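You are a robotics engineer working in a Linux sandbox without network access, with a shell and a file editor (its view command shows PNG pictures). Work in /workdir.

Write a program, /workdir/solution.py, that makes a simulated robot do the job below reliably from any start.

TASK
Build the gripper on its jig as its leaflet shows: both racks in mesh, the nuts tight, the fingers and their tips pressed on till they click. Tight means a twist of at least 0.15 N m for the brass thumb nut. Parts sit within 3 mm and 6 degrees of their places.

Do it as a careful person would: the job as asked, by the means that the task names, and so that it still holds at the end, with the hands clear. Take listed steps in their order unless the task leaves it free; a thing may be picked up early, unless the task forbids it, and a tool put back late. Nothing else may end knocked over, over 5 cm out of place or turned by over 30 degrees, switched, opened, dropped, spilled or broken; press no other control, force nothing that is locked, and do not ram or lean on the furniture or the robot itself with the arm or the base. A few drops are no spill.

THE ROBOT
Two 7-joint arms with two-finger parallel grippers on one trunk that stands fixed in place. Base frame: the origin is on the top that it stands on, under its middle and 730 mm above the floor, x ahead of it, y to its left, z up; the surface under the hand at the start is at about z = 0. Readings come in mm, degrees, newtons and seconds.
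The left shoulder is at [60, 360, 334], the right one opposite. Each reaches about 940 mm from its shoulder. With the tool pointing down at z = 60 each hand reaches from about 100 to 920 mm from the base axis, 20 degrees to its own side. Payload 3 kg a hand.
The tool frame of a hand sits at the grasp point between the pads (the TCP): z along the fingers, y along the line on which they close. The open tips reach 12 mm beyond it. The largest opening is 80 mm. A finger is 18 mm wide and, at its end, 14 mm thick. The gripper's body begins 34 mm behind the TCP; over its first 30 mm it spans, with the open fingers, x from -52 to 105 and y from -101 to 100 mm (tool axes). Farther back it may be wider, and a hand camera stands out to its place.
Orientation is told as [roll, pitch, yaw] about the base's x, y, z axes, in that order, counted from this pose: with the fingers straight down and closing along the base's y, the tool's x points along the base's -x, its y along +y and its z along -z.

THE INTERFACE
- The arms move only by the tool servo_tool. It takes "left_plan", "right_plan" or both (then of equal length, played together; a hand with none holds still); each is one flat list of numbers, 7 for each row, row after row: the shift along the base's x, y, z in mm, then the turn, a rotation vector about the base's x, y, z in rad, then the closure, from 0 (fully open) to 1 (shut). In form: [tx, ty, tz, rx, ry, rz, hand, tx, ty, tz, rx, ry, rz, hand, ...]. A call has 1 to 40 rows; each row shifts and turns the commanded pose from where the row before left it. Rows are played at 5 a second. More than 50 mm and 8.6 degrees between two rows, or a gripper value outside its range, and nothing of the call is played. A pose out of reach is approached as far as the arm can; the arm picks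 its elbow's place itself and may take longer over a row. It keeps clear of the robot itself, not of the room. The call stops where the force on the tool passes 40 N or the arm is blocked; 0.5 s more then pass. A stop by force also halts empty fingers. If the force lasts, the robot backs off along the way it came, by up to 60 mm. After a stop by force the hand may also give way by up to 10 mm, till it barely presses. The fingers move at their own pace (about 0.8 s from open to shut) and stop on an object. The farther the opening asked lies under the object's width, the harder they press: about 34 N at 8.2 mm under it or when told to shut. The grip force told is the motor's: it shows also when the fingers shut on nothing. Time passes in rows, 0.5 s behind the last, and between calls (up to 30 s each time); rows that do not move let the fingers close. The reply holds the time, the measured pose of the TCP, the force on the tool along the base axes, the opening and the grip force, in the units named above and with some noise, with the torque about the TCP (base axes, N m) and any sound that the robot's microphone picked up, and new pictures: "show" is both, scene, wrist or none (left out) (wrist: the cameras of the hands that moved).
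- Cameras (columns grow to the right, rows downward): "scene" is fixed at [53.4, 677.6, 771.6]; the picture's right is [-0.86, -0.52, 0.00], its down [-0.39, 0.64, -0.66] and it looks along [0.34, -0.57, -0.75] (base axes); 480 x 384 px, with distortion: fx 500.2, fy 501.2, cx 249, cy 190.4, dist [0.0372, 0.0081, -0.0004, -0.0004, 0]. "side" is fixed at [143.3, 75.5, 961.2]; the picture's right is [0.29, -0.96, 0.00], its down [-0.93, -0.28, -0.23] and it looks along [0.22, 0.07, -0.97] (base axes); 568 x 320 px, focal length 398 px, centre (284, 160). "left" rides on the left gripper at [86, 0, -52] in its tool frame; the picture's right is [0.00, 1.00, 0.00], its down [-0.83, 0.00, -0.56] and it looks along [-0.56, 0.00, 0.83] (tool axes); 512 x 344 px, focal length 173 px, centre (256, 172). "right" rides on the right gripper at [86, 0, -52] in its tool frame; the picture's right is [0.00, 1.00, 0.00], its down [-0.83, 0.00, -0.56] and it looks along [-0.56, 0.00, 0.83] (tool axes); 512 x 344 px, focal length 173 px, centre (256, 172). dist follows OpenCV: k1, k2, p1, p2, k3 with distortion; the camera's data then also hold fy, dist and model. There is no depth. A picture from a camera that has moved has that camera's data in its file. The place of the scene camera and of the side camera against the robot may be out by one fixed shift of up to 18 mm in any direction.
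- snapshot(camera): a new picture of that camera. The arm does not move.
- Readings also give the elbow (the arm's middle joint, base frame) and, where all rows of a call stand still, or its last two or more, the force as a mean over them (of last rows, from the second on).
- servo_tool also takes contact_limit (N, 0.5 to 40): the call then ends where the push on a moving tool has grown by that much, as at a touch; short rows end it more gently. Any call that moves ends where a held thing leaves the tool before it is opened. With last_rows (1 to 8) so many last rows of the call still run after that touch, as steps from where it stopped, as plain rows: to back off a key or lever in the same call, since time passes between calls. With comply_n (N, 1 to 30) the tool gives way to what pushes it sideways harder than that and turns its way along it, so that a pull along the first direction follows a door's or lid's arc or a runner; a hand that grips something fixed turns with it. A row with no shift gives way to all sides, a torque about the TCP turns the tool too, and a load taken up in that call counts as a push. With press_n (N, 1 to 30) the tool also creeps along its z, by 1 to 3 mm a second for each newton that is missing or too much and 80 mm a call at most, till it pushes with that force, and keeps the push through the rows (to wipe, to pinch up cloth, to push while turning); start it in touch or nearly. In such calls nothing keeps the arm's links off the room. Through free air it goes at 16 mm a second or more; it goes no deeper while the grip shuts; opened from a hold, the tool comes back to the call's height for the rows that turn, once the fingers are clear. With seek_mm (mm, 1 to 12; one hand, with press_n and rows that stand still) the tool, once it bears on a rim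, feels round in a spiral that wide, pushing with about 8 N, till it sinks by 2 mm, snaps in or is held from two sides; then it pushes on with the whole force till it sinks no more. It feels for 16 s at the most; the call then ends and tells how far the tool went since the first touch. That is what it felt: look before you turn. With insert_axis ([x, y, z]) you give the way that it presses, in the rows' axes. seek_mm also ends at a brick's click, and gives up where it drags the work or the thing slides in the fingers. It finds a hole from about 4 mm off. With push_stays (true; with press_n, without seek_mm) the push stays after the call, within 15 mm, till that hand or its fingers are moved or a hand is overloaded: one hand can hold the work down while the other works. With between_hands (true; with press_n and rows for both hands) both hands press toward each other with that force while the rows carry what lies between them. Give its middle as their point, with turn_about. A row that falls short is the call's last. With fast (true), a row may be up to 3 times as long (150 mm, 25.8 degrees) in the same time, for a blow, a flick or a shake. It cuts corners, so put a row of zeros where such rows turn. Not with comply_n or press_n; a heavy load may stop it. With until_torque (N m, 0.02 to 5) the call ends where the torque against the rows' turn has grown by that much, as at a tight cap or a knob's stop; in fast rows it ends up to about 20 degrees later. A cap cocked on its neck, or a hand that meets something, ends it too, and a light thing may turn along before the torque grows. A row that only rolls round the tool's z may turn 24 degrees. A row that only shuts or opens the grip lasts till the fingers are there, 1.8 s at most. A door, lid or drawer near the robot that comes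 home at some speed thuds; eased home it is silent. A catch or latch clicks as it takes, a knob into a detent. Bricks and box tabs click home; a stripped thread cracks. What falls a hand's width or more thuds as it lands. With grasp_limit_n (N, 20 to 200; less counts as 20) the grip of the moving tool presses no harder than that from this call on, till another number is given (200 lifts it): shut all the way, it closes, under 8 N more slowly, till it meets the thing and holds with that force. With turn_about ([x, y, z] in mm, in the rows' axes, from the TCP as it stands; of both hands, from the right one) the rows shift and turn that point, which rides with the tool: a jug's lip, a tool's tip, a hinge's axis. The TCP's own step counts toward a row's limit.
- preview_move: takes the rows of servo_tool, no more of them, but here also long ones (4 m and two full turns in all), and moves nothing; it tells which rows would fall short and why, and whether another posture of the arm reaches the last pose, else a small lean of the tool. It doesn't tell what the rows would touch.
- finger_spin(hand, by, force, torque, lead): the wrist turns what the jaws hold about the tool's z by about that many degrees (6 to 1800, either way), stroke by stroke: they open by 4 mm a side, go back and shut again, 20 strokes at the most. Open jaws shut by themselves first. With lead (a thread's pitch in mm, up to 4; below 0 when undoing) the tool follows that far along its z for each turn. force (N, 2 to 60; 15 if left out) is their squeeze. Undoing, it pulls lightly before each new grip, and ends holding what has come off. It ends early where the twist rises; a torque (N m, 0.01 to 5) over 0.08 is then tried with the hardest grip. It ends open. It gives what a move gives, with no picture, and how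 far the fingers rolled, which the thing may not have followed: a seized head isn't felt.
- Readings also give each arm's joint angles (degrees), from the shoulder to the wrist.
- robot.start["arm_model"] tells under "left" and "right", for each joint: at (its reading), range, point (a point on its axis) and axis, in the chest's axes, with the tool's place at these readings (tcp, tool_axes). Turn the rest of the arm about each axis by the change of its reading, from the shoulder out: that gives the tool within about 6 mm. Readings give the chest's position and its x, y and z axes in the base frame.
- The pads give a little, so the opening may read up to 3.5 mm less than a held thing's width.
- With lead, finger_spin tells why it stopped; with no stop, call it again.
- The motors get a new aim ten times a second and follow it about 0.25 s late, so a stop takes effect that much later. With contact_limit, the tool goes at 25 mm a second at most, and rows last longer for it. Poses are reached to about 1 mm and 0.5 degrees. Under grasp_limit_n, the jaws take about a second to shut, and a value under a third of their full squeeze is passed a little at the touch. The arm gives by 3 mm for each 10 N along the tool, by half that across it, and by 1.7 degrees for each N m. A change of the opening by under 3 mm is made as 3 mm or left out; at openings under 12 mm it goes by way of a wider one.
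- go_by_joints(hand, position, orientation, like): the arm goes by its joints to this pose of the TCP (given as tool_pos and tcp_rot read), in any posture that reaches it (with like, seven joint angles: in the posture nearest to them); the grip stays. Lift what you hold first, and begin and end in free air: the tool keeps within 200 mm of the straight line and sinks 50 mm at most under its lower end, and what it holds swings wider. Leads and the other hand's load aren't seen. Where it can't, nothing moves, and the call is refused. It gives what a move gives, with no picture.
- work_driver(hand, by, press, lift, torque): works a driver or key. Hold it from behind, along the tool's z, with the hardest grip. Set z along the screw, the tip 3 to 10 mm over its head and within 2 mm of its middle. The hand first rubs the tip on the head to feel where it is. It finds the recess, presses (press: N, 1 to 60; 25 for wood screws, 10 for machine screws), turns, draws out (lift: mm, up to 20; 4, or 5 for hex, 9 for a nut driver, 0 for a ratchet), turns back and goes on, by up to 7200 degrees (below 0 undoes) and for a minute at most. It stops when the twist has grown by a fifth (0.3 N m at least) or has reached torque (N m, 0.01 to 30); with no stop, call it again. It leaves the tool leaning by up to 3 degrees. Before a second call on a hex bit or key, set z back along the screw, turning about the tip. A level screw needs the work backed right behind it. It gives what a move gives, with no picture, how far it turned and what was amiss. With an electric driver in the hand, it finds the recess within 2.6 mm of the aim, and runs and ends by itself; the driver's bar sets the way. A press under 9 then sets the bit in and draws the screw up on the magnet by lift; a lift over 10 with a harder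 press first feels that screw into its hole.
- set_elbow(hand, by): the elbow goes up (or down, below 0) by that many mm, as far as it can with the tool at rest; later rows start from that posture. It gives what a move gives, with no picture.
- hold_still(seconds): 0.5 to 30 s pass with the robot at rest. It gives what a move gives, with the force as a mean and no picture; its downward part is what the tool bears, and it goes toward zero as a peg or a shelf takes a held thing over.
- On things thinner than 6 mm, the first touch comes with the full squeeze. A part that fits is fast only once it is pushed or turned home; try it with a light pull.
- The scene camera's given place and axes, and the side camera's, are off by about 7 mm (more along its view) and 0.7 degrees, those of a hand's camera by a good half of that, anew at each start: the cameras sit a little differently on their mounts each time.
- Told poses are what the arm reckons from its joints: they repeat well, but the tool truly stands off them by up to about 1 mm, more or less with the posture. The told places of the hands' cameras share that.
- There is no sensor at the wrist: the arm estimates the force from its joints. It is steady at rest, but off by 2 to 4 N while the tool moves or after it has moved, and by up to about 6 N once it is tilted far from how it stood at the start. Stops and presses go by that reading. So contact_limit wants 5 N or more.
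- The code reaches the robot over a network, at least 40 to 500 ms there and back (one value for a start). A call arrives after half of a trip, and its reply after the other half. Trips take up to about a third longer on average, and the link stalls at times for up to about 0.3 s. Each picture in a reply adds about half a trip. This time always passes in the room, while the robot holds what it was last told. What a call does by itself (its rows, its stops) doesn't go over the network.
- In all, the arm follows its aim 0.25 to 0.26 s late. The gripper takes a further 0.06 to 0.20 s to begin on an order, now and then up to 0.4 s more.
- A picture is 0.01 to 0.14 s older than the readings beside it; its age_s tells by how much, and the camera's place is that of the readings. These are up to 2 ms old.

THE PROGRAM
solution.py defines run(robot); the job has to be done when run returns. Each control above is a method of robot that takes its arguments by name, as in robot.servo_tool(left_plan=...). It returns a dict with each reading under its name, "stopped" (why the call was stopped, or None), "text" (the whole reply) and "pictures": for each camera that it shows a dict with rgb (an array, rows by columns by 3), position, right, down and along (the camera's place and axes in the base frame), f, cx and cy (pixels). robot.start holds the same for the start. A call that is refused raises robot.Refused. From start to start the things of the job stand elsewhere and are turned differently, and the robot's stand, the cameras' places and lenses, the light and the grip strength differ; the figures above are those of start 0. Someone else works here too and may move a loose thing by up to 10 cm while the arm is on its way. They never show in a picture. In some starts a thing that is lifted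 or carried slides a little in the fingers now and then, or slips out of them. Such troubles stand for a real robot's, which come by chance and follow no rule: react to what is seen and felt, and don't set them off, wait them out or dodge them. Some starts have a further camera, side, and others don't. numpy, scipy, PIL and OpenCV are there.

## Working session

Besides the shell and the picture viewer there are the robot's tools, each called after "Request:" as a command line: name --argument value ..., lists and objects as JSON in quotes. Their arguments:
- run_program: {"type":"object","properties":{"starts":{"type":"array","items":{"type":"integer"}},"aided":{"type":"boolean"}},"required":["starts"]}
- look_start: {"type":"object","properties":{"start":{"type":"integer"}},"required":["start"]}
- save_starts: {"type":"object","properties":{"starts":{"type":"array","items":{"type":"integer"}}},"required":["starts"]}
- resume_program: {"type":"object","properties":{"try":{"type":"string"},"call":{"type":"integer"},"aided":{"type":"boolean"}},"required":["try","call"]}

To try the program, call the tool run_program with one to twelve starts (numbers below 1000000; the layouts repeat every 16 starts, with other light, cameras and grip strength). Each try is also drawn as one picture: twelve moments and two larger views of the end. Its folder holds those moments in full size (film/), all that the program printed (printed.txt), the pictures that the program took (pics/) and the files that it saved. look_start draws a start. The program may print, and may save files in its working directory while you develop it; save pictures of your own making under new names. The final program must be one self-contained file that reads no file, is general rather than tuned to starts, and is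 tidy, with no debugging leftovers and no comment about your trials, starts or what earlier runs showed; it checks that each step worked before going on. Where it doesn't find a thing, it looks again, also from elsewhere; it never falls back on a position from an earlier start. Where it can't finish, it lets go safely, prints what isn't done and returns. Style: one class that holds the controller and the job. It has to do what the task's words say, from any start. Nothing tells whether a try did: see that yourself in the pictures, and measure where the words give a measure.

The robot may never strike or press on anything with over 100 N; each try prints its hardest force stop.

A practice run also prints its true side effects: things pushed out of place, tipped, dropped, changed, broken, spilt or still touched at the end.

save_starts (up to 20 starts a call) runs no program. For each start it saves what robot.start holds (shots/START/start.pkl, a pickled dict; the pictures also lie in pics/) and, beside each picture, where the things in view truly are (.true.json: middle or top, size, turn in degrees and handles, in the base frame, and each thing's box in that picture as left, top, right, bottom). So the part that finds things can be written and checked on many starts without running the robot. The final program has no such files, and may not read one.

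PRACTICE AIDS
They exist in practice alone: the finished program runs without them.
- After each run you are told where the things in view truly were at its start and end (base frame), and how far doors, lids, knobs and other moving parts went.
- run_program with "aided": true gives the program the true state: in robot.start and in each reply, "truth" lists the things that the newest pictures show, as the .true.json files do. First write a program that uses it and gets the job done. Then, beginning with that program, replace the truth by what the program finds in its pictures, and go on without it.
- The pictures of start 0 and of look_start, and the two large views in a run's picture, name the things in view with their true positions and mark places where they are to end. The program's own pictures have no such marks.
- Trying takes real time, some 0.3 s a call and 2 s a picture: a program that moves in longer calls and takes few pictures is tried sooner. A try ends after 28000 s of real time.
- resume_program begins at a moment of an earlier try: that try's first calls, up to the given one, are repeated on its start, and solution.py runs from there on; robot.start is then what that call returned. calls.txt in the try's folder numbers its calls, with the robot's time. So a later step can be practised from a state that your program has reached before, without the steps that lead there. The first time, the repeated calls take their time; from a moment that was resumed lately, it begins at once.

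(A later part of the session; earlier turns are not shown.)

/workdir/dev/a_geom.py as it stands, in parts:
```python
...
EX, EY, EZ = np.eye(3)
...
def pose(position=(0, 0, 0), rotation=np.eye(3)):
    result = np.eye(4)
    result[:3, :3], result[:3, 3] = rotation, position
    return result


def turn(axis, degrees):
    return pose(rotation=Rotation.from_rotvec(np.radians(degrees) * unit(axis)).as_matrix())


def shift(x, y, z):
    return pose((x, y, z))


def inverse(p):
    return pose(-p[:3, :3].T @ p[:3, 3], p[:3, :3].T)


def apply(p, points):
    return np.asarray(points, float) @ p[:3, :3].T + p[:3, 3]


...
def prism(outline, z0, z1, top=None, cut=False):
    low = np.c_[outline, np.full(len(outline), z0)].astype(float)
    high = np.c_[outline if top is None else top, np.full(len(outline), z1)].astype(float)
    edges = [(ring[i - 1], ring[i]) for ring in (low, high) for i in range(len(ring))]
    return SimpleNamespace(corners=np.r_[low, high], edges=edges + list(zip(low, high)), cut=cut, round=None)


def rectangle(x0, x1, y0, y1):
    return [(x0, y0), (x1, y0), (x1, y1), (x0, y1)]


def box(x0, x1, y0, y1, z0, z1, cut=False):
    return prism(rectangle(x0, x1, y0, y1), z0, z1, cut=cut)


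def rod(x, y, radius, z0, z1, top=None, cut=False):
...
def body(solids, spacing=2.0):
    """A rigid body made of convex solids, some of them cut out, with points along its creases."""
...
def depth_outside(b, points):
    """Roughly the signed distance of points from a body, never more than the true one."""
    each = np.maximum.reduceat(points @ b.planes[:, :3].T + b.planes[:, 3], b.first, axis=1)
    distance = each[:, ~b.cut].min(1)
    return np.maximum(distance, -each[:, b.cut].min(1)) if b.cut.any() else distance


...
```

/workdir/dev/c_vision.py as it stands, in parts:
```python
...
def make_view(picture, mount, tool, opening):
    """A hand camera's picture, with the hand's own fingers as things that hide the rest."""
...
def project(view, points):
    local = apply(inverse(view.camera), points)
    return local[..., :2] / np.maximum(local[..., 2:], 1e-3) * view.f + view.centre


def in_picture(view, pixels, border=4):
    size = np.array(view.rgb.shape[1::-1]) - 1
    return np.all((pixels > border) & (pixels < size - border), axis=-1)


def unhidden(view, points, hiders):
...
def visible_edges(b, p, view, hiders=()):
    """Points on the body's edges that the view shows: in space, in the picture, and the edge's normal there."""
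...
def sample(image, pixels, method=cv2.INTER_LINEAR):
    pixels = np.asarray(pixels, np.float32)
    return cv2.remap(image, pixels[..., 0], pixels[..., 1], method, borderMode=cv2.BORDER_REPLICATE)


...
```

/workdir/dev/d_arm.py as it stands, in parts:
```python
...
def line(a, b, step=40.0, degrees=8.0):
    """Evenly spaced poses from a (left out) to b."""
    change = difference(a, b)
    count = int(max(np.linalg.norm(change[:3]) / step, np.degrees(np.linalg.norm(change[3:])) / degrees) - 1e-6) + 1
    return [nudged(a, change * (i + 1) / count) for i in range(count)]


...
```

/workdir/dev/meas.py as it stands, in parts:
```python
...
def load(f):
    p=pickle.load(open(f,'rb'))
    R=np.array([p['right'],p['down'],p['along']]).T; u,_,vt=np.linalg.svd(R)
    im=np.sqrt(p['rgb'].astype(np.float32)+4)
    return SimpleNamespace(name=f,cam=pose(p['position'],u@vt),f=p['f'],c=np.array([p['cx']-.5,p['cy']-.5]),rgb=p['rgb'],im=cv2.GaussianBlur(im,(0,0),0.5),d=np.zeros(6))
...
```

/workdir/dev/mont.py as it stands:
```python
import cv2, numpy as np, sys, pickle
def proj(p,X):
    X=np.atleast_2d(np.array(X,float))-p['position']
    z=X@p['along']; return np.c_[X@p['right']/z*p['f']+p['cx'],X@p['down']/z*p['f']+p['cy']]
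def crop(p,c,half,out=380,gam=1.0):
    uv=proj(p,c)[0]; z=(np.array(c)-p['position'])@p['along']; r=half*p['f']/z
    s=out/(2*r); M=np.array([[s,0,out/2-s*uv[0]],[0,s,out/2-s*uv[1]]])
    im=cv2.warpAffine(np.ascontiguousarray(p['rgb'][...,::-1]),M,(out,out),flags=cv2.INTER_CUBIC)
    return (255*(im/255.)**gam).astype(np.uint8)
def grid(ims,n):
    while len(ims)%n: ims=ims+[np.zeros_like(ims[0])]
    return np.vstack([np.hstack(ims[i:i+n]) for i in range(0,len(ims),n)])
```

Request:
run_program --starts '[17,18,19,20,21,22,23,24]' --aided true

```text
start 17: the program ran to its end; ended at 29 s after 26 calls; force stops 0; side effects: none; picture: runs/012_start17/film.png
truly, at the start (base frame, mm): gear motor middle [503.0, 241.0, 32.0], turned 110.0 degrees; motor housing middle [275.0, 130.0, 18.0], turned -159.0 degrees; rack guide middle [301.0, 281.0, 7.0], turned -103.0 degrees; brass pinion middle [503.0, 58.0, 12.0], turned -168.0 degrees; slotted cover middle [482.0, -45.0, 15.0], turned -90.0 degrees; toothed rack middle [133.0, 195.0, 16.0], turned -145.0 degrees; toothed rack middle [226.0, -133.0, 16.0], turned -17.0 degrees; brass thumb nut middle [222.0, 389.0, 8.0], turned 88.0 degrees; gripper finger middle [171.0, -56.0, 6.0], turned 1.0 degrees; rubber fingertip middle [180.0, 134.0, 8.0], turned -145.0 degrees; brass thumb nut middle [171.0, 14.0, 8.0], turned 180.0 degrees; gripper finger middle [264.0, 3.0, 6.0], turned 31.0 degrees; rubber fingertip middle [114.0, 88.0, 8.0], turned 132.0 degrees; gripper leaflet middle [642.0, 118.0, 133.0], turned -92.0 degrees; idler wheel middle [487.0, -280.0, 6.0], turned -90.0 degrees
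truly, at the end (base frame, mm): gear motor middle [503.0, 241.0, 32.0], turned 110.0 degrees; motor housing middle [275.0, 130.0, 18.0], turned -159.0 degrees; rack guide middle [301.0, 281.0, 7.0], turned -103.0 degrees; brass pinion middle [503.0, 58.0, 12.0], turned -168.0 degrees; slotted cover middle [482.0, -45.0, 15.0], turned -90.0 degrees; toothed rack middle [133.0, 195.0, 16.0], turned -145.0 degrees; toothed rack middle [226.0, -133.0, 16.0], turned -17.0 degrees; brass thumb nut middle [222.0, 389.0, 8.0], turned 88.0 degrees; gripper finger middle [171.0, -56.0, 6.0], turned 1.0 degrees; rubber fingertip middle [180.0, 134.0, 8.0], turned -145.0 degrees; brass thumb nut middle [171.0, 14.0, 8.0], turned 180.0 degrees; gripper finger middle [264.0, 3.0, 6.0], turned 31.0 degrees; rubber fingertip middle [114.0, 88.0, 8.0], turned 132.0 degrees; turntable base middle [407.0, -545.0, 48.0], turned -90.0 degrees; black knurled nut middle [257.0, -540.0, 8.0], turned -90.0 degrees; drive roller middle [257.0, -485.0, 7.0], turned -90.0 degrees

start 18: the program ran to its end; ended at 37 s after 26 calls; force stops 0; side effects: none; picture: runs/012_start18/film.png
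truly, at the start (base frame, mm): gear motor middle [258.0, 208.0, 32.0], turned 55.0 degrees; motor housing middle [499.0, 365.0, 18.0], turned -75.0 degrees; rack guide middle [369.0, 242.0, 7.0], turned 59.0 degrees; brass pinion middle [506.0, 211.0, 12.0], turned -128.0 degrees; slotted cover middle [482.0, -95.0, 15.0], turned -90.0 degrees; toothed rack middle [230.0, 28.0, 16.0], turned 166.0 degrees; toothed rack middle [380.0, -231.0, 16.0], turned -114.0 degrees; brass thumb nut middle [503.0, 90.0, 8.0], turned -33.0 degrees; gripper finger middle [165.0, -53.0, 6.0], turned -96.0 degrees; rubber fingertip middle [291.0, 69.0, 8.0], turned -120.0 degrees; brass thumb nut middle [213.0, 183.0, 8.0], turned -170.0 degrees; gripper finger middle [313.0, -109.0, 6.0], turned 163.0 degrees; rubber fingertip middle [158.0, 20.0, 8.0], turned 129.0 degrees; gripper leaflet middle [644.0, 87.0, 133.0], turned -91.0 degrees; idler wheel middle [487.0, -330.0, 6.0], turned -90.0 degrees; motor bridge middle [367.0, -315.0, 5.0], turned -90.0 degrees
truly, at the end (base frame, mm): gear motor middle [258.0, 208.0, 32.0], turned 55.0 degrees; motor housing middle [499.0, 365.0, 18.0], turned -75.0 degrees; rack guide middle [369.0, 242.0, 7.0], turned 59.0 degrees; brass pinion middle [506.0, 211.0, 12.0], turned -128.0 degrees; slotted cover middle [482.0, -95.0, 15.0], turned -90.0 degrees; toothed rack middle [230.0, 28.0, 16.0], turned 166.0 degrees; toothed rack middle [380.0, -231.0, 16.0], turned -114.0 degrees; brass thumb nut middle [503.0, 90.0, 8.0], turned -33.0 degrees; gripper finger middle [165.0, -53.0, 6.0], turned -96.0 degrees; rubber fingertip middle [291.0, 69.0, 8.0], turned -120.0 degrees; brass thumb nut middle [213.0, 183.0, 8.0], turned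 -170.0 degrees; gripper finger middle [313.0, -109.0, 6.0], turned 163.0 degrees; rubber fingertip middle [158.0, 20.0, 8.0], turned 129.0 degrees; turntable base middle [407.0, -595.0, 48.0], turned -90.0 degrees; drive roller middle [257.0, -535.0, 7.0], turned -90.0 degrees; speed knob middle [252.0, -480.0, 8.0], turned -90.0 degrees

start 19: the program ran to its end; ended at 28 s after 26 calls; force stops 0; side effects: none; picture: runs/012_start19/film.png
truly, at the start (base frame, mm): gear motor middle [441.0, 263.0, 32.0], turned 42.0 degrees; motor housing middle [464.0, 335.0, 18.0], turned 68.0 degrees; rack guide middle [224.0, 318.0, 7.0], turned -157.0 degrees; brass pinion middle [474.0, 188.0, 12.0], turned -123.0 degrees; slotted cover middle [482.0, -45.0, 15.0], turned -90.0 degrees; toothed rack middle [209.0, 50.0, 16.0], turned -41.0 degrees; toothed rack middle [241.0, -143.0, 16.0], turned 152.0 degrees; brass thumb nut middle [376.0, 308.0, 8.0], turned -80.0 degrees; gripper finger middle [323.0, -96.0, 6.0], turned 53.0 degrees; rubber fingertip middle [235.0, 118.0, 8.0], turned 90.0 degrees; brass thumb nut middle [433.0, -182.0, 8.0], turned 68.0 degrees; gripper finger middle [328.0, 60.0, 6.0], turned -67.0 degrees; rubber fingertip middle [232.0, -37.0, 8.0], turned -83.0 degrees; idler wheel middle [487.0, -280.0, 6.0], turned -90.0 degrees; gripper leaflet middle [646.0, 125.0, 133.0], turned -90.0 degrees; can motor middle [507.0, -360.0, 20.0], turned -90.0 degrees
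truly, at the end (base frame, mm): gear motor middle [441.0, 263.0, 32.0], turned 42.0 degrees; motor housing middle [464.0, 335.0, 18.0], turned 68.0 degrees; rack guide middle [224.0, 318.0, 7.0], turned -157.0 degrees; brass pinion middle [474.0, 188.0, 12.0], turned -123.0 degrees; slotted cover middle [482.0, -45.0, 15.0], turned -90.0 degrees; toothed rack middle [209.0, 50.0, 16.0], turned -41.0 degrees; toothed rack middle [241.0, -143.0, 16.0], turned 152.0 degrees; brass thumb nut middle [376.0, 308.0, 8.0], turned -80.0 degrees; gripper finger middle [323.0, -96.0, 6.0], turned 53.0 degrees; rubber fingertip middle [235.0, 118.0, 8.0], turned 90.0 degrees; brass thumb nut middle [433.0, -182.0, 8.0], turned 68.0 degrees; gripper finger middle [328.0, 60.0, 6.0], turned -67.0 degrees; rubber fingertip middle [232.0, -37.0, 8.0], turned -83.0 degrees; turntable base middle [407.0, -545.0, 48.0], turned -90.0 degrees; black knurled nut middle [257.0, -540.0, 8.0], turned -90.0 degrees; drive roller middle [257.0, -485.0, 7.0], turned -90.0 degrees

start 20: the program ran to its end; ended at 28 s after 26 calls; force stops 0; side effects: none; picture: runs/012_start20/film.png
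truly, at the start (base frame, mm): gear motor middle [385.0, 220.0, 32.0], turned 108.0 degrees; motor housing middle [236.0, 236.0, 18.0], turned -170.0 degrees; rack guide middle [109.0, 181.0, 7.0], turned -76.0 degrees; brass pinion middle [309.0, 244.0, 12.0], turned 149.0 degrees; slotted cover middle [432.0, -95.0, 15.0], turned -90.0 degrees; toothed rack middle [331.0, 337.0, 16.0], turned 176.0 degrees; toothed rack middle [442.0, 178.0, 16.0], turned 70.0 degrees; brass thumb nut middle [206.0, -162.0, 8.0], turned 157.0 degrees; gripper finger middle [226.0, 133.0, 6.0], turned -145.0 degrees; rubber fingertip middle [352.0, -182.0, 8.0], turned -32.0 degrees; brass thumb nut middle [434.0, -182.0, 8.0], turned 24.0 degrees; gripper finger middle [181.0, 11.0, 6.0], turned -139.0 degrees; rubber fingertip middle [217.0, -53.0, 8.0], turned 142.0 degrees; gripper leaflet middle [596.0, 75.0, 133.0], turned -90.0 degrees; idler wheel middle [437.0, -330.0, 6.0], turned -90.0 degrees
truly, at the end (base frame, mm): gear motor middle [385.0, 220.0, 32.0], turned 108.0 degrees; motor housing middle [236.0, 236.0, 18.0], turned -170.0 degrees; rack guide middle [109.0, 181.0, 7.0], turned -76.0 degrees; brass pinion middle [309.0, 244.0, 12.0], turned 149.0 degrees; slotted cover middle [432.0, -95.0, 15.0], turned -90.0 degrees; toothed rack middle [331.0, 337.0, 16.0], turned 176.0 degrees; toothed rack middle [442.0, 178.0, 16.0], turned 70.0 degrees; brass thumb nut middle [206.0, -162.0, 8.0], turned 157.0 degrees; gripper finger middle [226.0, 133.0, 6.0], turned -145.0 degrees; rubber fingertip middle [352.0, -182.0, 8.0], turned -32.0 degrees; brass thumb nut middle [434.0, -182.0, 8.0], turned 24.0 degrees; gripper finger middle [181.0, 11.0, 6.0],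 turned -139.0 degrees; rubber fingertip middle [217.0, -53.0, 8.0], turned 142.0 degrees; turntable base middle [357.0, -595.0, 48.0], turned -90.0 degrees; turntable leaflet middle [596.0, -595.0, 133.0], turned -90.0 degrees; drum wheel middle [372.0, -400.0, 11.0], turned -90.0 degrees

start 21: the program ran to its end; ended at 29 s after 26 calls; force stops 0; side effects: none; picture: runs/012_start21/film.png
truly, at the start (base frame, mm): gear motor middle [362.0, 255.0, 32.0], turned 136.0 degrees; motor housing middle [502.0, 408.0, 18.0], turned 63.0 degrees; rack guide middle [221.0, 247.0, 7.0], turned 162.0 degrees; brass pinion middle [95.0, 48.0, 12.0], turned -18.0 degrees; slotted cover middle [482.0, -45.0, 15.0], turned -90.0 degrees; toothed rack middle [484.0, 164.0, 16.0], turned 33.0 degrees; toothed rack middle [90.0, -22.0, 16.0], turned -174.0 degrees; brass thumb nut middle [225.0, -8.0, 8.0], turned 53.0 degrees; gripper finger middle [309.0, -189.0, 6.0], turned -15.0 degrees; rubber fingertip middle [205.0, 49.0, 8.0], turned -129.0 degrees; brass thumb nut middle [397.0, 358.0, 8.0], turned -144.0 degrees; gripper finger middle [394.0, -119.0, 6.0], turned -91.0 degrees; rubber fingertip middle [301.0, 86.0, 8.0], turned 153.0 degrees; gripper leaflet middle [646.0, 125.0, 133.0], turned -90.0 degrees; idler wheel middle [487.0, -280.0, 6.0], turned -90.0 degrees
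truly, at the end (base frame, mm): gear motor middle [362.0, 255.0, 32.0], turned 136.0 degrees; motor housing middle [502.0, 408.0, 18.0], turned 63.0 degrees; rack guide middle [221.0, 247.0, 7.0], turned 162.0 degrees; brass pinion middle [95.0, 48.0, 12.0], turned -18.0 degrees; slotted cover middle [482.0, -45.0, 15.0], turned -90.0 degrees; toothed rack middle [484.0, 164.0, 16.0], turned 33.0 degrees; toothed rack middle [90.0, -22.0, 16.0], turned -174.0 degrees; brass thumb nut middle [225.0, -8.0, 8.0], turned 53.0 degrees; gripper finger middle [309.0, -189.0, 6.0], turned -15.0 degrees; rubber fingertip middle [205.0, 49.0, 8.0], turned -129.0 degrees; brass thumb nut middle [397.0, 358.0, 8.0], turned -144.0 degrees; gripper finger middle [394.0, -119.0, 6.0], turned -91.0 degrees; rubber fingertip middle [301.0, 86.0, 8.0], turned 153.0 degrees; turntable base middle [407.0, -545.0, 48.0], turned -90.0 degrees; black knurled nut middle [257.0, -540.0, 8.0], turned -90.0 degrees; drive roller middle [257.0, -485.0, 7.0], turned -90.0 degrees

start 22: the program ran to its end; ended at 27 s after 26 calls; force stops 0; side effects: none; picture: runs/012_start22/film.png
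truly, at the start (base frame, mm): gear motor middle [141.0, 240.0, 32.0], turned 67.0 degrees; motor housing middle [378.0, 382.0, 18.0], turned -101.0 degrees; rack guide middle [365.0, 265.0, 7.0], turned 37.0 degrees; brass pinion middle [284.0, 160.0, 12.0], turned 88.0 degrees; slotted cover middle [388.0, -80.0, 3.0], turned -76.0 degrees; toothed rack middle [210.0, 313.0, 16.0], turned -169.0 degrees; toothed rack middle [393.0, 32.0, 16.0], turned 138.0 degrees; brass thumb nut middle [290.0, 42.0, 8.0], turned -117.0 degrees; gripper finger middle [467.0, 168.0, 9.0], turned 133.0 degrees; rubber fingertip middle [246.0, -67.0, 8.0], turned 121.0 degrees; brass thumb nut middle [230.0, -113.0, 8.0], turned 32.0 degrees; gripper finger middle [141.0, 93.0, 6.0], turned 47.0 degrees; rubber fingertip middle [493.0, -181.0, 8.0], turned -124.0 degrees; idler wheel middle [487.0, -280.0, 6.0], turned -90.0 degrees; can motor middle [507.0, -360.0, 20.0], turned -90.0 degrees; gripper leaflet middle [643.0, 144.0, 133.0], turned -90.0 degrees
truly, at the end (base frame, mm): gear motor middle [141.0, 240.0, 32.0], turned 67.0 degrees; motor housing middle [378.0, 382.0, 18.0], turned -101.0 degrees; rack guide middle [365.0, 265.0, 7.0], turned 37.0 degrees; brass pinion middle [284.0, 160.0, 12.0], turned 88.0 degrees; slotted cover middle [388.0, -80.0, 3.0], turned -76.0 degrees; toothed rack middle [210.0, 313.0, 16.0], turned -169.0 degrees; toothed rack middle [393.0, 32.0, 16.0], turned 138.0 degrees; brass thumb nut middle [290.0, 42.0, 8.0], turned -117.0 degrees; gripper finger middle [467.0, 168.0, 9.0], turned 133.0 degrees; rubber fingertip middle [246.0, -67.0, 8.0], turned 121.0 degrees; brass thumb nut middle [230.0, -113.0, 8.0], turned 32.0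 degrees; gripper finger middle [141.0, 93.0, 6.0], turned 47.0 degrees; rubber fingertip middle [493.0, -181.0, 8.0], turned -124.0 degrees; turntable base middle [407.0, -545.0, 48.0], turned -90.0 degrees; black knurled nut middle [257.0, -540.0, 8.0], turned -90.0 degrees; drive roller middle [257.0, -485.0, 7.0], turned -90.0 degrees

start 23: the program ran to its end; ended at 32 s after 26 calls; force stops 0; side effects: none; picture: runs/012_start23/film.png
truly, at the start (base frame, mm): gear motor middle [458.0, 302.0, 32.0], turned -159.0 degrees; motor housing middle [444.0, 392.0, 18.0], turned -14.0 degrees; rack guide middle [148.0, 37.0, 7.0], turned 71.0 degrees; brass pinion middle [136.0, 222.0, 12.0], turned -44.0 degrees; slotted cover middle [432.0, 5.0, 15.0], turned -90.0 degrees; toothed rack middle [265.0, 407.0, 16.0], turned 158.0 degrees; toothed rack middle [168.0, -112.0, 16.0], turned -153.0 degrees; brass thumb nut middle [365.0, 389.0, 8.0], turned 31.0 degrees; gripper finger middle [199.0, 231.0, 6.0], turned -177.0 degrees; rubber fingertip middle [106.0, 160.0, 8.0], turned 9.0 degrees; brass thumb nut middle [452.0, 116.0, 8.0], turned 21.0 degrees; gripper finger middle [349.0, 70.0, 6.0], turned 67.0 degrees; rubber fingertip middle [331.0, 318.0, 8.0], turned -172.0 degrees; gripper leaflet middle [596.0, 175.0, 133.0], turned -90.0 degrees
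truly, at the end (base frame, mm): gear motor middle [458.0, 302.0, 32.0], turned -159.0 degrees; motor housing middle [444.0, 392.0, 18.0], turned -14.0 degrees; rack guide middle [148.0, 37.0, 7.0], turned 71.0 degrees; brass pinion middle [136.0, 222.0, 12.0], turned -44.0 degrees; slotted cover middle [432.0, 5.0, 15.0], turned -90.0 degrees; toothed rack middle [265.0, 407.0, 16.0], turned 158.0 degrees; toothed rack middle [168.0, -112.0, 16.0], turned -153.0 degrees; brass thumb nut middle [365.0, 389.0, 8.0], turned 31.0 degrees; gripper finger middle [199.0, 231.0, 6.0], turned -177.0 degrees; rubber fingertip middle [106.0, 160.0, 8.0], turned 9.0 degrees; brass thumb nut middle [452.0, 116.0, 8.0], turned 21.0 degrees; gripper finger middle [349.0, 70.0, 6.0], turned 67.0 degrees; rubber fingertip middle [331.0, 318.0, 8.0], turned -172.0 degrees; turntable base middle [357.0, -495.0, 48.0], turned -90.0 degrees; turntable leaflet middle [596.0, -495.0, 133.0], turned -90.0 degrees; ball post middle [293.0, -680.0, 30.0], turned -90.0 degrees

start 24: the program ran to its end; ended at 30 s after 26 calls; force stops 0; side effects: none; picture: runs/012_start24/film.png
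truly, at the start (base frame, mm): gear motor middle [393.0, -42.0, 32.0], turned 19.0 degrees; motor housing middle [461.0, 331.0, 18.0], turned 77.0 degrees; rack guide middle [343.0, 311.0, 7.0], turned -101.0 degrees; brass pinion middle [197.0, 284.0, 12.0], turned -131.0 degrees; slotted cover middle [482.0, -45.0, 15.0], turned -90.0 degrees; toothed rack middle [298.0, 425.0, 16.0], turned -49.0 degrees; toothed rack middle [316.0, 151.0, 16.0], turned -39.0 degrees; brass thumb nut middle [505.0, 120.0, 8.0], turned -95.0 degrees; gripper finger middle [425.0, -159.0, 6.0], turned -73.0 degrees; rubber fingertip middle [124.0, -95.0, 8.0], turned 67.0 degrees; brass thumb nut middle [135.0, 44.0, 8.0], turned 136.0 degrees; gripper finger middle [310.0, -4.0, 6.0], turned 7.0 degrees; rubber fingertip middle [403.0, 24.0, 8.0], turned 172.0 degrees; idler wheel middle [487.0, -280.0, 6.0], turned -90.0 degrees; gripper leaflet middle [638.0, 139.0, 133.0], turned -91.0 degrees; can motor middle [507.0, -360.0, 20.0], turned -90.0 degrees
truly, at the end (base frame, mm): gear motor middle [393.0, -42.0, 32.0], turned 19.0 degrees; motor housing middle [461.0, 331.0, 18.0], turned 77.0 degrees; rack guide middle [343.0, 311.0, 7.0], turned -101.0 degrees; brass pinion middle [197.0, 284.0, 12.0], turned -131.0 degrees; slotted cover middle [482.0, -45.0, 15.0], turned -90.0 degrees; toothed rack middle [298.0, 425.0, 16.0], turned -49.0 degrees; toothed rack middle [316.0, 151.0, 16.0], turned -39.0 degrees; brass thumb nut middle [505.0, 120.0, 8.0], turned -95.0 degrees; gripper finger middle [425.0, -159.0, 6.0], turned -73.0 degrees; rubber fingertip middle [124.0, -95.0, 8.0], turned 67.0 degrees; brass thumb nut middle [135.0, 44.0, 8.0], turned 136.0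 degrees; gripper finger middle [310.0, -4.0, 6.0], turned 7.0 degrees; rubber fingertip middle [403.0, 24.0, 8.0], turned 172.0 degrees; turntable base middle [407.0, -545.0, 48.0], turned -90.0 degrees; black knurled nut middle [257.0, -540.0, 8.0], turned -90.0 degrees; drive roller middle [257.0, -485.0, 7.0], turned -90.0 degrees
```

Request:
run_program --starts '[25,26,27,29]' --aided true

```text
start 25: the program ran to its end; ended at 29 s after 26 calls; force stops 0; side effects: none; picture: runs/013_start25/film.png
truly, at the start (base frame, mm): gear motor middle [300.0, 270.0, 32.0], turned 98.0 degrees; motor housing middle [447.0, 582.0, 18.0], turned -2.0 degrees; rack guide middle [131.0, 489.0, 7.0], turned 114.0 degrees; brass pinion middle [511.0, 322.0, 12.0], turned 20.0 degrees; slotted cover middle [409.0, 111.0, 3.0], turned -67.0 degrees; toothed rack middle [451.0, 452.0, 16.0], turned -153.0 degrees; toothed rack middle [239.0, 130.0, 16.0], turned -154.0 degrees; brass thumb nut middle [212.0, 309.0, 8.0], turned -53.0 degrees; gripper finger middle [266.0, 511.0, 6.0], turned 71.0 degrees; rubber fingertip middle [354.0, 489.0, 8.0], turned 100.0 degrees; brass thumb nut middle [230.0, 351.0, 8.0], turned -165.0 degrees; gripper finger middle [303.0, 410.0, 6.0], turned 73.0 degrees; rubber fingertip middle [418.0, 213.0, 8.0], turned 25.0 degrees; gripper leaflet middle [644.0, 301.0, 133.0], turned -92.0 degrees; idler wheel middle [487.0, -80.0, 6.0], turned -90.0 degrees; can motor middle [507.0, -160.0, 20.0], turned -90.0 degrees
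truly, at the end (base frame, mm): gear motor middle [300.0, 270.0, 32.0], turned 98.0 degrees; motor housing middle [447.0, 582.0, 18.0], turned -2.0 degrees; rack guide middle [131.0, 489.0, 7.0], turned 114.0 degrees; brass pinion middle [511.0, 322.0, 12.0], turned 20.0 degrees; slotted cover middle [409.0, 111.0, 3.0], turned -67.0 degrees; toothed rack middle [451.0, 452.0, 16.0], turned -153.0 degrees; toothed rack middle [239.0, 130.0, 16.0], turned -154.0 degrees; brass thumb nut middle [212.0, 309.0, 8.0], turned -53.0 degrees; gripper finger middle [266.0, 511.0, 6.0], turned 71.0 degrees; rubber fingertip middle [354.0, 489.0, 8.0], turned 100.0 degrees; brass thumb nut middle [230.0, 351.0, 8.0], turned -165.0 degrees; gripper finger middle [303.0, 410.0, 6.0], turned 73.0 degrees; rubber fingertip middle [418.0, 213.0, 8.0], turned 25.0 degrees; ball post middle [343.0, -530.0, 30.0], turned -90.0 degrees; marker peg middle [291.0, -530.0, 28.0], turned -90.0 degrees; ball post middle [343.0, -580.0, 30.0], turned -90.0 degrees

start 26: the program ran to its end; ended at 27 s after 26 calls; force stops 0; side effects: none; picture: runs/013_start26/film.png
truly, at the start (base frame, mm): gear motor middle [176.0, 268.0, 32.0], turned 98.0 degrees; motor housing middle [426.0, 300.0, 18.0], turned -152.0 degrees; rack guide middle [274.0, 186.0, 7.0], turned -174.0 degrees; brass pinion middle [362.0, -176.0, 12.0], turned 147.0 degrees; slotted cover middle [400.0, -47.0, 3.0], turned -88.0 degrees; toothed rack middle [400.0, 420.0, 16.0], turned 60.0 degrees; toothed rack middle [276.0, 86.0, 16.0], turned -85.0 degrees; brass thumb nut middle [311.0, 354.0, 8.0], turned 123.0 degrees; gripper finger middle [112.0, 129.0, 6.0], turned -79.0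 degrees; rubber fingertip middle [215.0, 60.0, 8.0], turned -10.0 degrees; brass thumb nut middle [162.0, 212.0, 8.0], turned 26.0 degrees; gripper finger middle [426.0, -191.0, 6.0], turned 66.0 degrees; rubber fingertip middle [261.0, -48.0, 8.0], turned 86.0 degrees; idler wheel middle [487.0, -280.0, 6.0], turned -90.0 degrees; gripper leaflet middle [644.0, 147.0, 133.0], turned -91.0 degrees; can motor middle [507.0, -360.0, 20.0], turned -90.0 degrees
truly, at the end (base frame, mm): gear motor middle [176.0, 268.0, 32.0], turned 98.0 degrees; motor housing middle [426.0, 300.0, 18.0], turned -152.0 degrees; rack guide middle [274.0, 186.0, 7.0], turned -174.0 degrees; brass pinion middle [362.0, -176.0, 12.0], turned 147.0 degrees; slotted cover middle [400.0, -47.0, 3.0], turned -88.0 degrees; toothed rack middle [400.0, 420.0, 16.0], turned 60.0 degrees; toothed rack middle [276.0, 86.0, 16.0], turned -85.0 degrees; brass thumb nut middle [311.0, 354.0, 8.0], turned 123.0 degrees; gripper finger middle [112.0, 129.0, 6.0], turned -79.0 degrees; rubber fingertip middle [215.0, 60.0, 8.0], turned -10.0 degrees; brass thumb nut middle [162.0, 212.0, 8.0], turned 26.0 degrees; gripper finger middle [426.0, -191.0, 6.0], turned 66.0 degrees; rubber fingertip middle [261.0, -48.0, 8.0], turned 86.0 degrees; turntable base middle [407.0, -545.0, 48.0], turned -90.0 degrees; black knurled nut middle [257.0, -540.0, 8.0], turned -90.0 degrees; drive roller middle [257.0, -485.0, 7.0], turned -90.0 degrees

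start 27: the program ran to its end; ended at 32 s after 26 calls; force stops 0; side effects: none; picture: runs/013_start27/film.png
truly, at the start (base frame, mm): gear motor middle [240.0, 85.0, 32.0], turned -13.0 degrees; motor housing middle [445.0, 362.0, 18.0], turned 97.0 degrees; rack guide middle [333.0, 239.0, 7.0], turned -113.0 degrees; brass pinion middle [441.0, 87.0, 12.0], turned -172.0 degrees; slotted cover middle [432.0, -95.0, 15.0], turned -90.0 degrees; toothed rack middle [167.0, 226.0, 16.0], turned 165.0 degrees; toothed rack middle [148.0, -119.0, 16.0], turned 114.0 degrees; brass thumb nut middle [192.0, 59.0, 8.0], turned 123.0 degrees; gripper finger middle [63.0, -97.0, 6.0], turned -121.0 degrees; rubber fingertip middle [310.0, -36.0, 8.0], turned -38.0 degrees; brass thumb nut middle [231.0, 148.0, 8.0], turned 39.0 degrees; gripper finger middle [89.0, 132.0, 6.0], turned -56.0 degrees; rubber fingertip middle [361.0, -123.0, 8.0], turned -108.0 degrees; gripper leaflet middle [589.0, 85.0, 133.0], turned -89.0 degrees; idler wheel middle [437.0, -330.0, 6.0], turned -90.0 degrees; can motor middle [457.0, -410.0, 20.0], turned -90.0 degrees
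truly, at the end (base frame, mm): gear motor middle [240.0, 85.0, 32.0], turned -13.0 degrees; motor housing middle [445.0, 362.0, 18.0], turned 97.0 degrees; rack guide middle [333.0, 239.0, 7.0], turned -113.0 degrees; brass pinion middle [441.0, 87.0, 12.0], turned -172.0 degrees; slotted cover middle [432.0, -95.0, 15.0], turned -90.0 degrees; toothed rack middle [167.0, 226.0, 16.0], turned 165.0 degrees; toothed rack middle [148.0, -119.0, 16.0], turned 114.0 degrees; brass thumb nut middle [192.0, 59.0, 8.0], turned 123.0 degrees; gripper finger middle [63.0, -97.0, 6.0], turned -121.0 degrees; rubber fingertip middle [310.0, -36.0, 8.0], turned -38.0 degrees; brass thumb nut middle [231.0, 148.0, 8.0], turned 39.0 degrees; gripper finger middle [89.0, 132.0, 6.0], turned -56.0 degrees; rubber fingertip middle [361.0, -123.0, 8.0], turned -108.0 degrees; turntable base middle [357.0, -595.0, 48.0], turned -90.0 degrees; turntable leaflet middle [596.0, -595.0, 133.0], turned -90.0 degrees; drum wheel middle [372.0, -400.0, 11.0], turned -90.0 degrees

start 29: the program ran to its end; ended at 28 s after 26 calls; force stops 0; side effects: none; picture: runs/013_start29/film.png
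truly, at the start (base frame, mm): gear motor middle [568.0, 496.0, 32.0], turned -167.0 degrees; motor housing middle [486.0, 458.0, 18.0], turned 73.0 degrees; rack guide middle [286.0, 336.0, 7.0], turned 31.0 degrees; brass pinion middle [194.0, 234.0, 12.0], turned 133.0 degrees; slotted cover middle [402.0, 33.0, 3.0], turned -72.0 degrees; toothed rack middle [452.0, 354.0, 16.0], turned 95.0 degrees; toothed rack middle [210.0, 113.0, 16.0], turned 68.0 degrees; brass thumb nut middle [490.0, 185.0, 8.0], turned 95.0 degrees; gripper finger middle [306.0, -35.0, 6.0], turned -100.0 degrees; rubber fingertip middle [288.0, 240.0, 8.0], turned 14.0 degrees; brass thumb nut middle [216.0, 47.0, 8.0], turned -12.0 degrees; gripper finger middle [293.0, 161.0, 6.0], turned -28.0 degrees; rubber fingertip middle [136.0, 65.0, 8.0], turned 58.0 degrees; gripper leaflet middle [646.0, 225.0, 133.0], turned -90.0 degrees; idler wheel middle [487.0, -180.0, 6.0], turned -90.0 degrees
truly, at the end (base frame, mm): gear motor middle [568.0, 496.0, 32.0], turned -167.0 degrees; motor housing middle [486.0, 458.0, 18.0], turned 73.0 degrees; rack guide middle [286.0, 336.0, 7.0], turned 31.0 degrees; brass pinion middle [194.0, 234.0, 12.0], turned 133.0 degrees; slotted cover middle [402.0, 33.0, 3.0], turned -72.0 degrees; toothed rack middle [452.0, 354.0, 16.0], turned 95.0 degrees; toothed rack middle [210.0, 113.0, 16.0], turned 68.0 degrees; brass thumb nut middle [490.0, 185.0, 8.0], turned 95.0 degrees; gripper finger middle [306.0, -35.0, 6.0], turned -100.0 degrees; rubber fingertip middle [288.0, 240.0, 8.0], turned 14.0 degrees; brass thumb nut middle [216.0, 47.0, 8.0], turned -12.0 degrees; gripper finger middle [293.0, 161.0, 6.0], turned -28.0 degrees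; rubber fingertip middle [136.0, 65.0, 8.0], turned 58.0 degrees; ball post middle [343.0, -630.0, 30.0], turned -90.0 degrees; marker peg middle [291.0, -630.0, 28.0], turned -90.0 degrees; turntable base middle [407.0, -445.0, 48.0], turned -90.0 degrees
```

```bash
cd /workdir/dev; cat >> b_parts.py <<'E'


# ---------------------------------------------------------------- the parts, each with its origin at its foot

PITCH = 2 * np.pi
BOTH = (-1, 1)
MOTOR = body([rod(0, 0, 12, 0, 24.8), rod(0, 0, 12.45, 24.8, 39.3), rod(0, 0, 3, 39.3, 62.5)])
HOUSING = body([box(-23.3, 23.3, -40.2, 40.2, 0, 35), rod(0, 0, 13.2, 0, 35, cut=True)]
               + [rod(0, 33 * s, 3.43, 0, 35, cut=True) for s in BOTH], 2.5)
GUIDE = body([box(-57.9, 57.9, -23.5, 23.5, 0, 4), box(-9, 9, -40.5, 40.5, 0, 4), rod(0, 0, 3.5, 0, 4, cut=True)]
             + [solid for s in BOTH for solid in (box(-57.9, 57.9, *sorted((19.7 * s, 23.5 * s)), 4, 13.4),
                                                  box(*sorted((15 * s, 57.9 * s)), -7.6, 7.6, 4, 13.4),
                                                  rod(0, 33 * s, 7.75, 4, 14), rod(0, 33 * s, 3.46, 0, 14, cut=True))], 3)
TOOTH = np.array([(7, -1.3), (11.4, -0.4), (11.4, 0.4), (7, 1.3)])
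PINION = body([rod(0, 0, 7.05, 0, 23.6), rod(0, 0, 3.2, 0, 23.6, cut=True)]
              + [prism(TOOTH @ turn(EZ, 18 + 36 * i)[:2, :2], 3, 6) for i in range(10)], 1.6)
RACK = body([box(-28.3, 28.3, -5.5, 1.35, 0, 9.5), box(-26.4, -14.3, -5.45, 2.7, 9.5, 30.4),
             prism(rectangle(-26.4, -14.3, -5.45, 2.7), 30.4, 31.7, rectangle(-25.2, -15.5, -4.25, 1.5))]
            + [prism(np.array([(-2.2, 1.35), (-0.8, 5.5), (0.8, 5.5), (2.2, 1.35)]) + [i * PITCH, 0], 4, 5.7) for i in range(-3, 5)])
COVER = body([box(-57.9, 57.9, -23.45, 23.45, 0, 6), box(-9, 9, -40.8, 40.8, 0, 6), rod(0, 0, 7.7, 0, 6, cut=True)]
             + [solid for s in BOTH for solid in (box(*sorted((4.4 * s, 52.75 * s)), *sorted((10.5 * s, 19.5 * s)), 0, 6, True),
                                                  rod(0, 33 * s, 3.25, 0, 6, cut=True))], 3)
NUT = body([rod(0, 0, 7, 0, 3.3), rod(0, 0, 9.85, 3.3, 15.9), rod(0, 0, 3.25, 0, 15.9, cut=True)], 1.6)
FINGER = body([box(-9, 9, -24.8, 7.4, 0, 15.9), box(-8.55, -0.55, -24, -5.9, 15.9, 61.3), box(-6.3, 6.3, -4.3, 4.3, 0, 13, True)])
TIP = body([box(-6.7, 6.7, -12.1, 12.1, 0.2, 21.7), box(-4.35, 4.35, -9.35, 9.35, 0, 17, True)], 1.6)
E
cat > lab.py <<'E'
import sys,glob,pickle,time,os; sys.path.insert(0,'/workdir/dev')
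from mont import grid
for _f in ('a_geom.py','b_parts.py','c_vision.py','d_arm.py'): exec(open('/workdir/dev/'+_f).read())
np.set_printoptions(precision=2,suppress=True,linewidth=200)
def LV(pat,mount=np.eye(4)):
    out=[]
    for f in sorted(glob.glob(f'/workdir/runs/{pat}*.pkl')):
        p=pickle.load(open(f,'rb')); v=make_view(p,mount,p['tool'],p['opening']); v.name=f; v.truth=p.get('truth'); out.append(v)
    return out
BOD={'gear motor':(MOTOR,(0,0,31.5)),'motor housing':(HOUSING,(0,0,17.5)),'rack guide':(GUIDE,(0,0,7)),'brass pinion':(PINION,(0,0,12)),'slotted cover':(COVER,(0,0,3)),'toothed rack':(RACK,(0,0,16)),'brass thumb nut':(NUT,(0,0,8)),'gripper finger':(FINGER,(0,-8.8,31)),'rubber fingertip':(TIP,(0,0,11))}
def tpose(t):
    b,c=BOD[t['name']]; R=turn(EZ,t['yaw'])
    if t['name']=='brass pinion': R=R@turn(EZ,18)
    return pose(t['centre'])@R@turn(EY,t['tilt'])@shift(*-np.array(c))
def truths(vs):
    T={}
    for v in vs:
        for t in v.truth or []:
            if t['name'] in BOD: T[(t['name'],round(t['centre'][0]/9),round(t['centre'][1]/9))]=t
    return list(T.values())
def overlay(v,items,c,half,out=400,gam=.6):
    u=project(v,np.array(c,float)); z=apply(inverse(v.camera),c)[2]; s=out/2/(half*v.f/z)
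    im=cv2.warpAffine(np.ascontiguousarray(v.rgb[...,::-1]),np.array([[s,0,out/2-s*u[0]],[0,s,out/2-s*u[1]]]),(out,out),flags=cv2.INTER_CUBIC); im=(255*(im/255.)**gam).astype(np.uint8)
    for i,(b,p) in enumerate(items):
        for q in (visible_edges(b,p,v,[x for j,x in enumerate(items) if j!=i])[1]-u)*s+out/2: cv2.circle(im,(int(q[0]*16),int(q[1]*16)),12,[(255,0,255),(0,255,255),(255,255,0)][i%3],-1,cv2.LINE_AA,4)
    return im
SURV=sorted(os.path.basename(d) for d in glob.glob('/workdir/runs/01[123]_*'))
E
cat > m14.py <<'E'
from lab import *
W=900; im=np.full((W,2*W,3),255,np.uint8)
cols={'gear motor':(0,160,200),'motor housing':(0,0,255),'rack guide':(0,0,0),'brass pinion':(0,200,200),'slotted cover':(255,0,0),'toothed rack':(255,0,255),'brass thumb nut':(0,110,110),'gripper finger':(120,120,120),'rubber fingertip':(0,128,255),'table':(0,180,0)}
rng=np.random.default_rng(0)
for r in SURV:
    vs=LV(r+'/survey'); T=truths(vs); tc=[]
    for v in vs:
        rgb=v.rgb.astype(float)+4; g=rgb.reshape(-1,3); m=(g[:,1]>1.12*g[:,0])&(g[:,1]>1.02*g[:,2]); t=np.median(g[m],0); tc.append(t)
        def plot(c,col):
            l=np.log(c/t); a=l[:,0]-l[:,1]; b=l[:,2]-l[:,1]; y=l[:,1]
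            for x1,y1,y2 in zip(a,b,y):
                cv2.circle(im,(int(200+x1*350),int(200-y1*350)),1,col,-1); cv2.circle(im,(int(W+200+x1*350),int(350-y2*250)),1,col,-1)
        pts=np.c_[rng.uniform(150,480,300),rng.uniform(-100,400,300),np.zeros(300)]
        ok=in_picture(v,project(v,pts))&unhidden(v,pts,v.hiders)
        for tt in T: ok&=np.linalg.norm(pts[:,:2]-tt['centre'][:2],axis=1)>60
        ok&=np.linalg.norm(pts[:,:2]-[380,150],axis=1)>180
        if ok.any(): plot(sample(rgb.astype(np.float32),project(v,pts[ok])[None])[0],cols['table'])
        for tt in T:
            b=BOD[tt['name']][0]; P=tpose(tt); p=rng.uniform(b.hull.min(0),b.hull.max(0),(300,3)); p=p[depth_outside(b,p)<-2]
            if b is MOTOR: p=p[p[:,2]>28]
            p=apply(P,p[:6]); ok=in_picture(v,project(v,p))&unhidden(v,p,v.hiders)
            if ok.any() and np.linalg.norm(P[:2,3]-v.camera[:2,3])<220: plot(sample(rgb.astype(np.float32),project(v,p[ok])[None])[0],cols[tt['name']])
    tc=np.array(tc); print(r,tc[:,1].round(),np.median(tc/tc[:,1:2],0))
for k in np.arange(-.5,2.1,.5):
    for o in (0,W): cv2.line(im,(o+int(200+k*350),0),(o+int(200+k*350),W),(200,200,200))
    cv2.line(im,(0,int(200+k*350)),(W,int(200+k*350)),(200,200,200)); cv2.line(im,(W,int(350+k*250)),(2*W,int(350+k*250)),(200,200,200))
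cv2.imwrite('/workdir/v/a.png',im)
E
python m14.py
```

```text
011_start16 [122. 122. 114.  98. 104. 124. 124. 129.] [0.75 1.   0.9 ]
012_start17 [124. 138. 111. 111. 122. 126. 135. 123.] [0.69 1.   0.91]
012_start18 [105. 101. 113.  98. 111. 119. 109. 114.] [0.67 1.   0.96]
012_start19 [109. 120. 116. 112. 112. 122. 129. 110.] [0.69 1.   0.9 ]
012_start20 [104. 119. 114. 102. 108. 106. 107. 106.] [0.68 1.   0.93]
012_start21 [115. 131. 115. 121. 120. 113. 116. 120.] [0.68 1.   0.96]
012_start22 [125. 126. 117. 113. 116. 139. 130. 116.] [0.67 1.   0.92]
012_start23 [103. 114. 111. 108.  98. 111. 112. 114.] [0.66 1.   0.95]
012_start24 [110. 111. 115.  99. 111. 122. 123. 115.] [0.71 1.   0.93]
013_start25 [112. 114. 113.  99. 114. 131. 114. 110.] [0.72 1.   0.89]
013_start26 [ 92.  89.  92.  88.  89. 101. 108.  99.] [0.66 1.   0.95]
013_start27 [113. 109. 111. 113. 106. 118. 120. 113.] [0.69 1.   0.94]
013_start29 [117. 102. 110. 100. 113. 118. 112. 108.] [0.68 1.   0.94]
```

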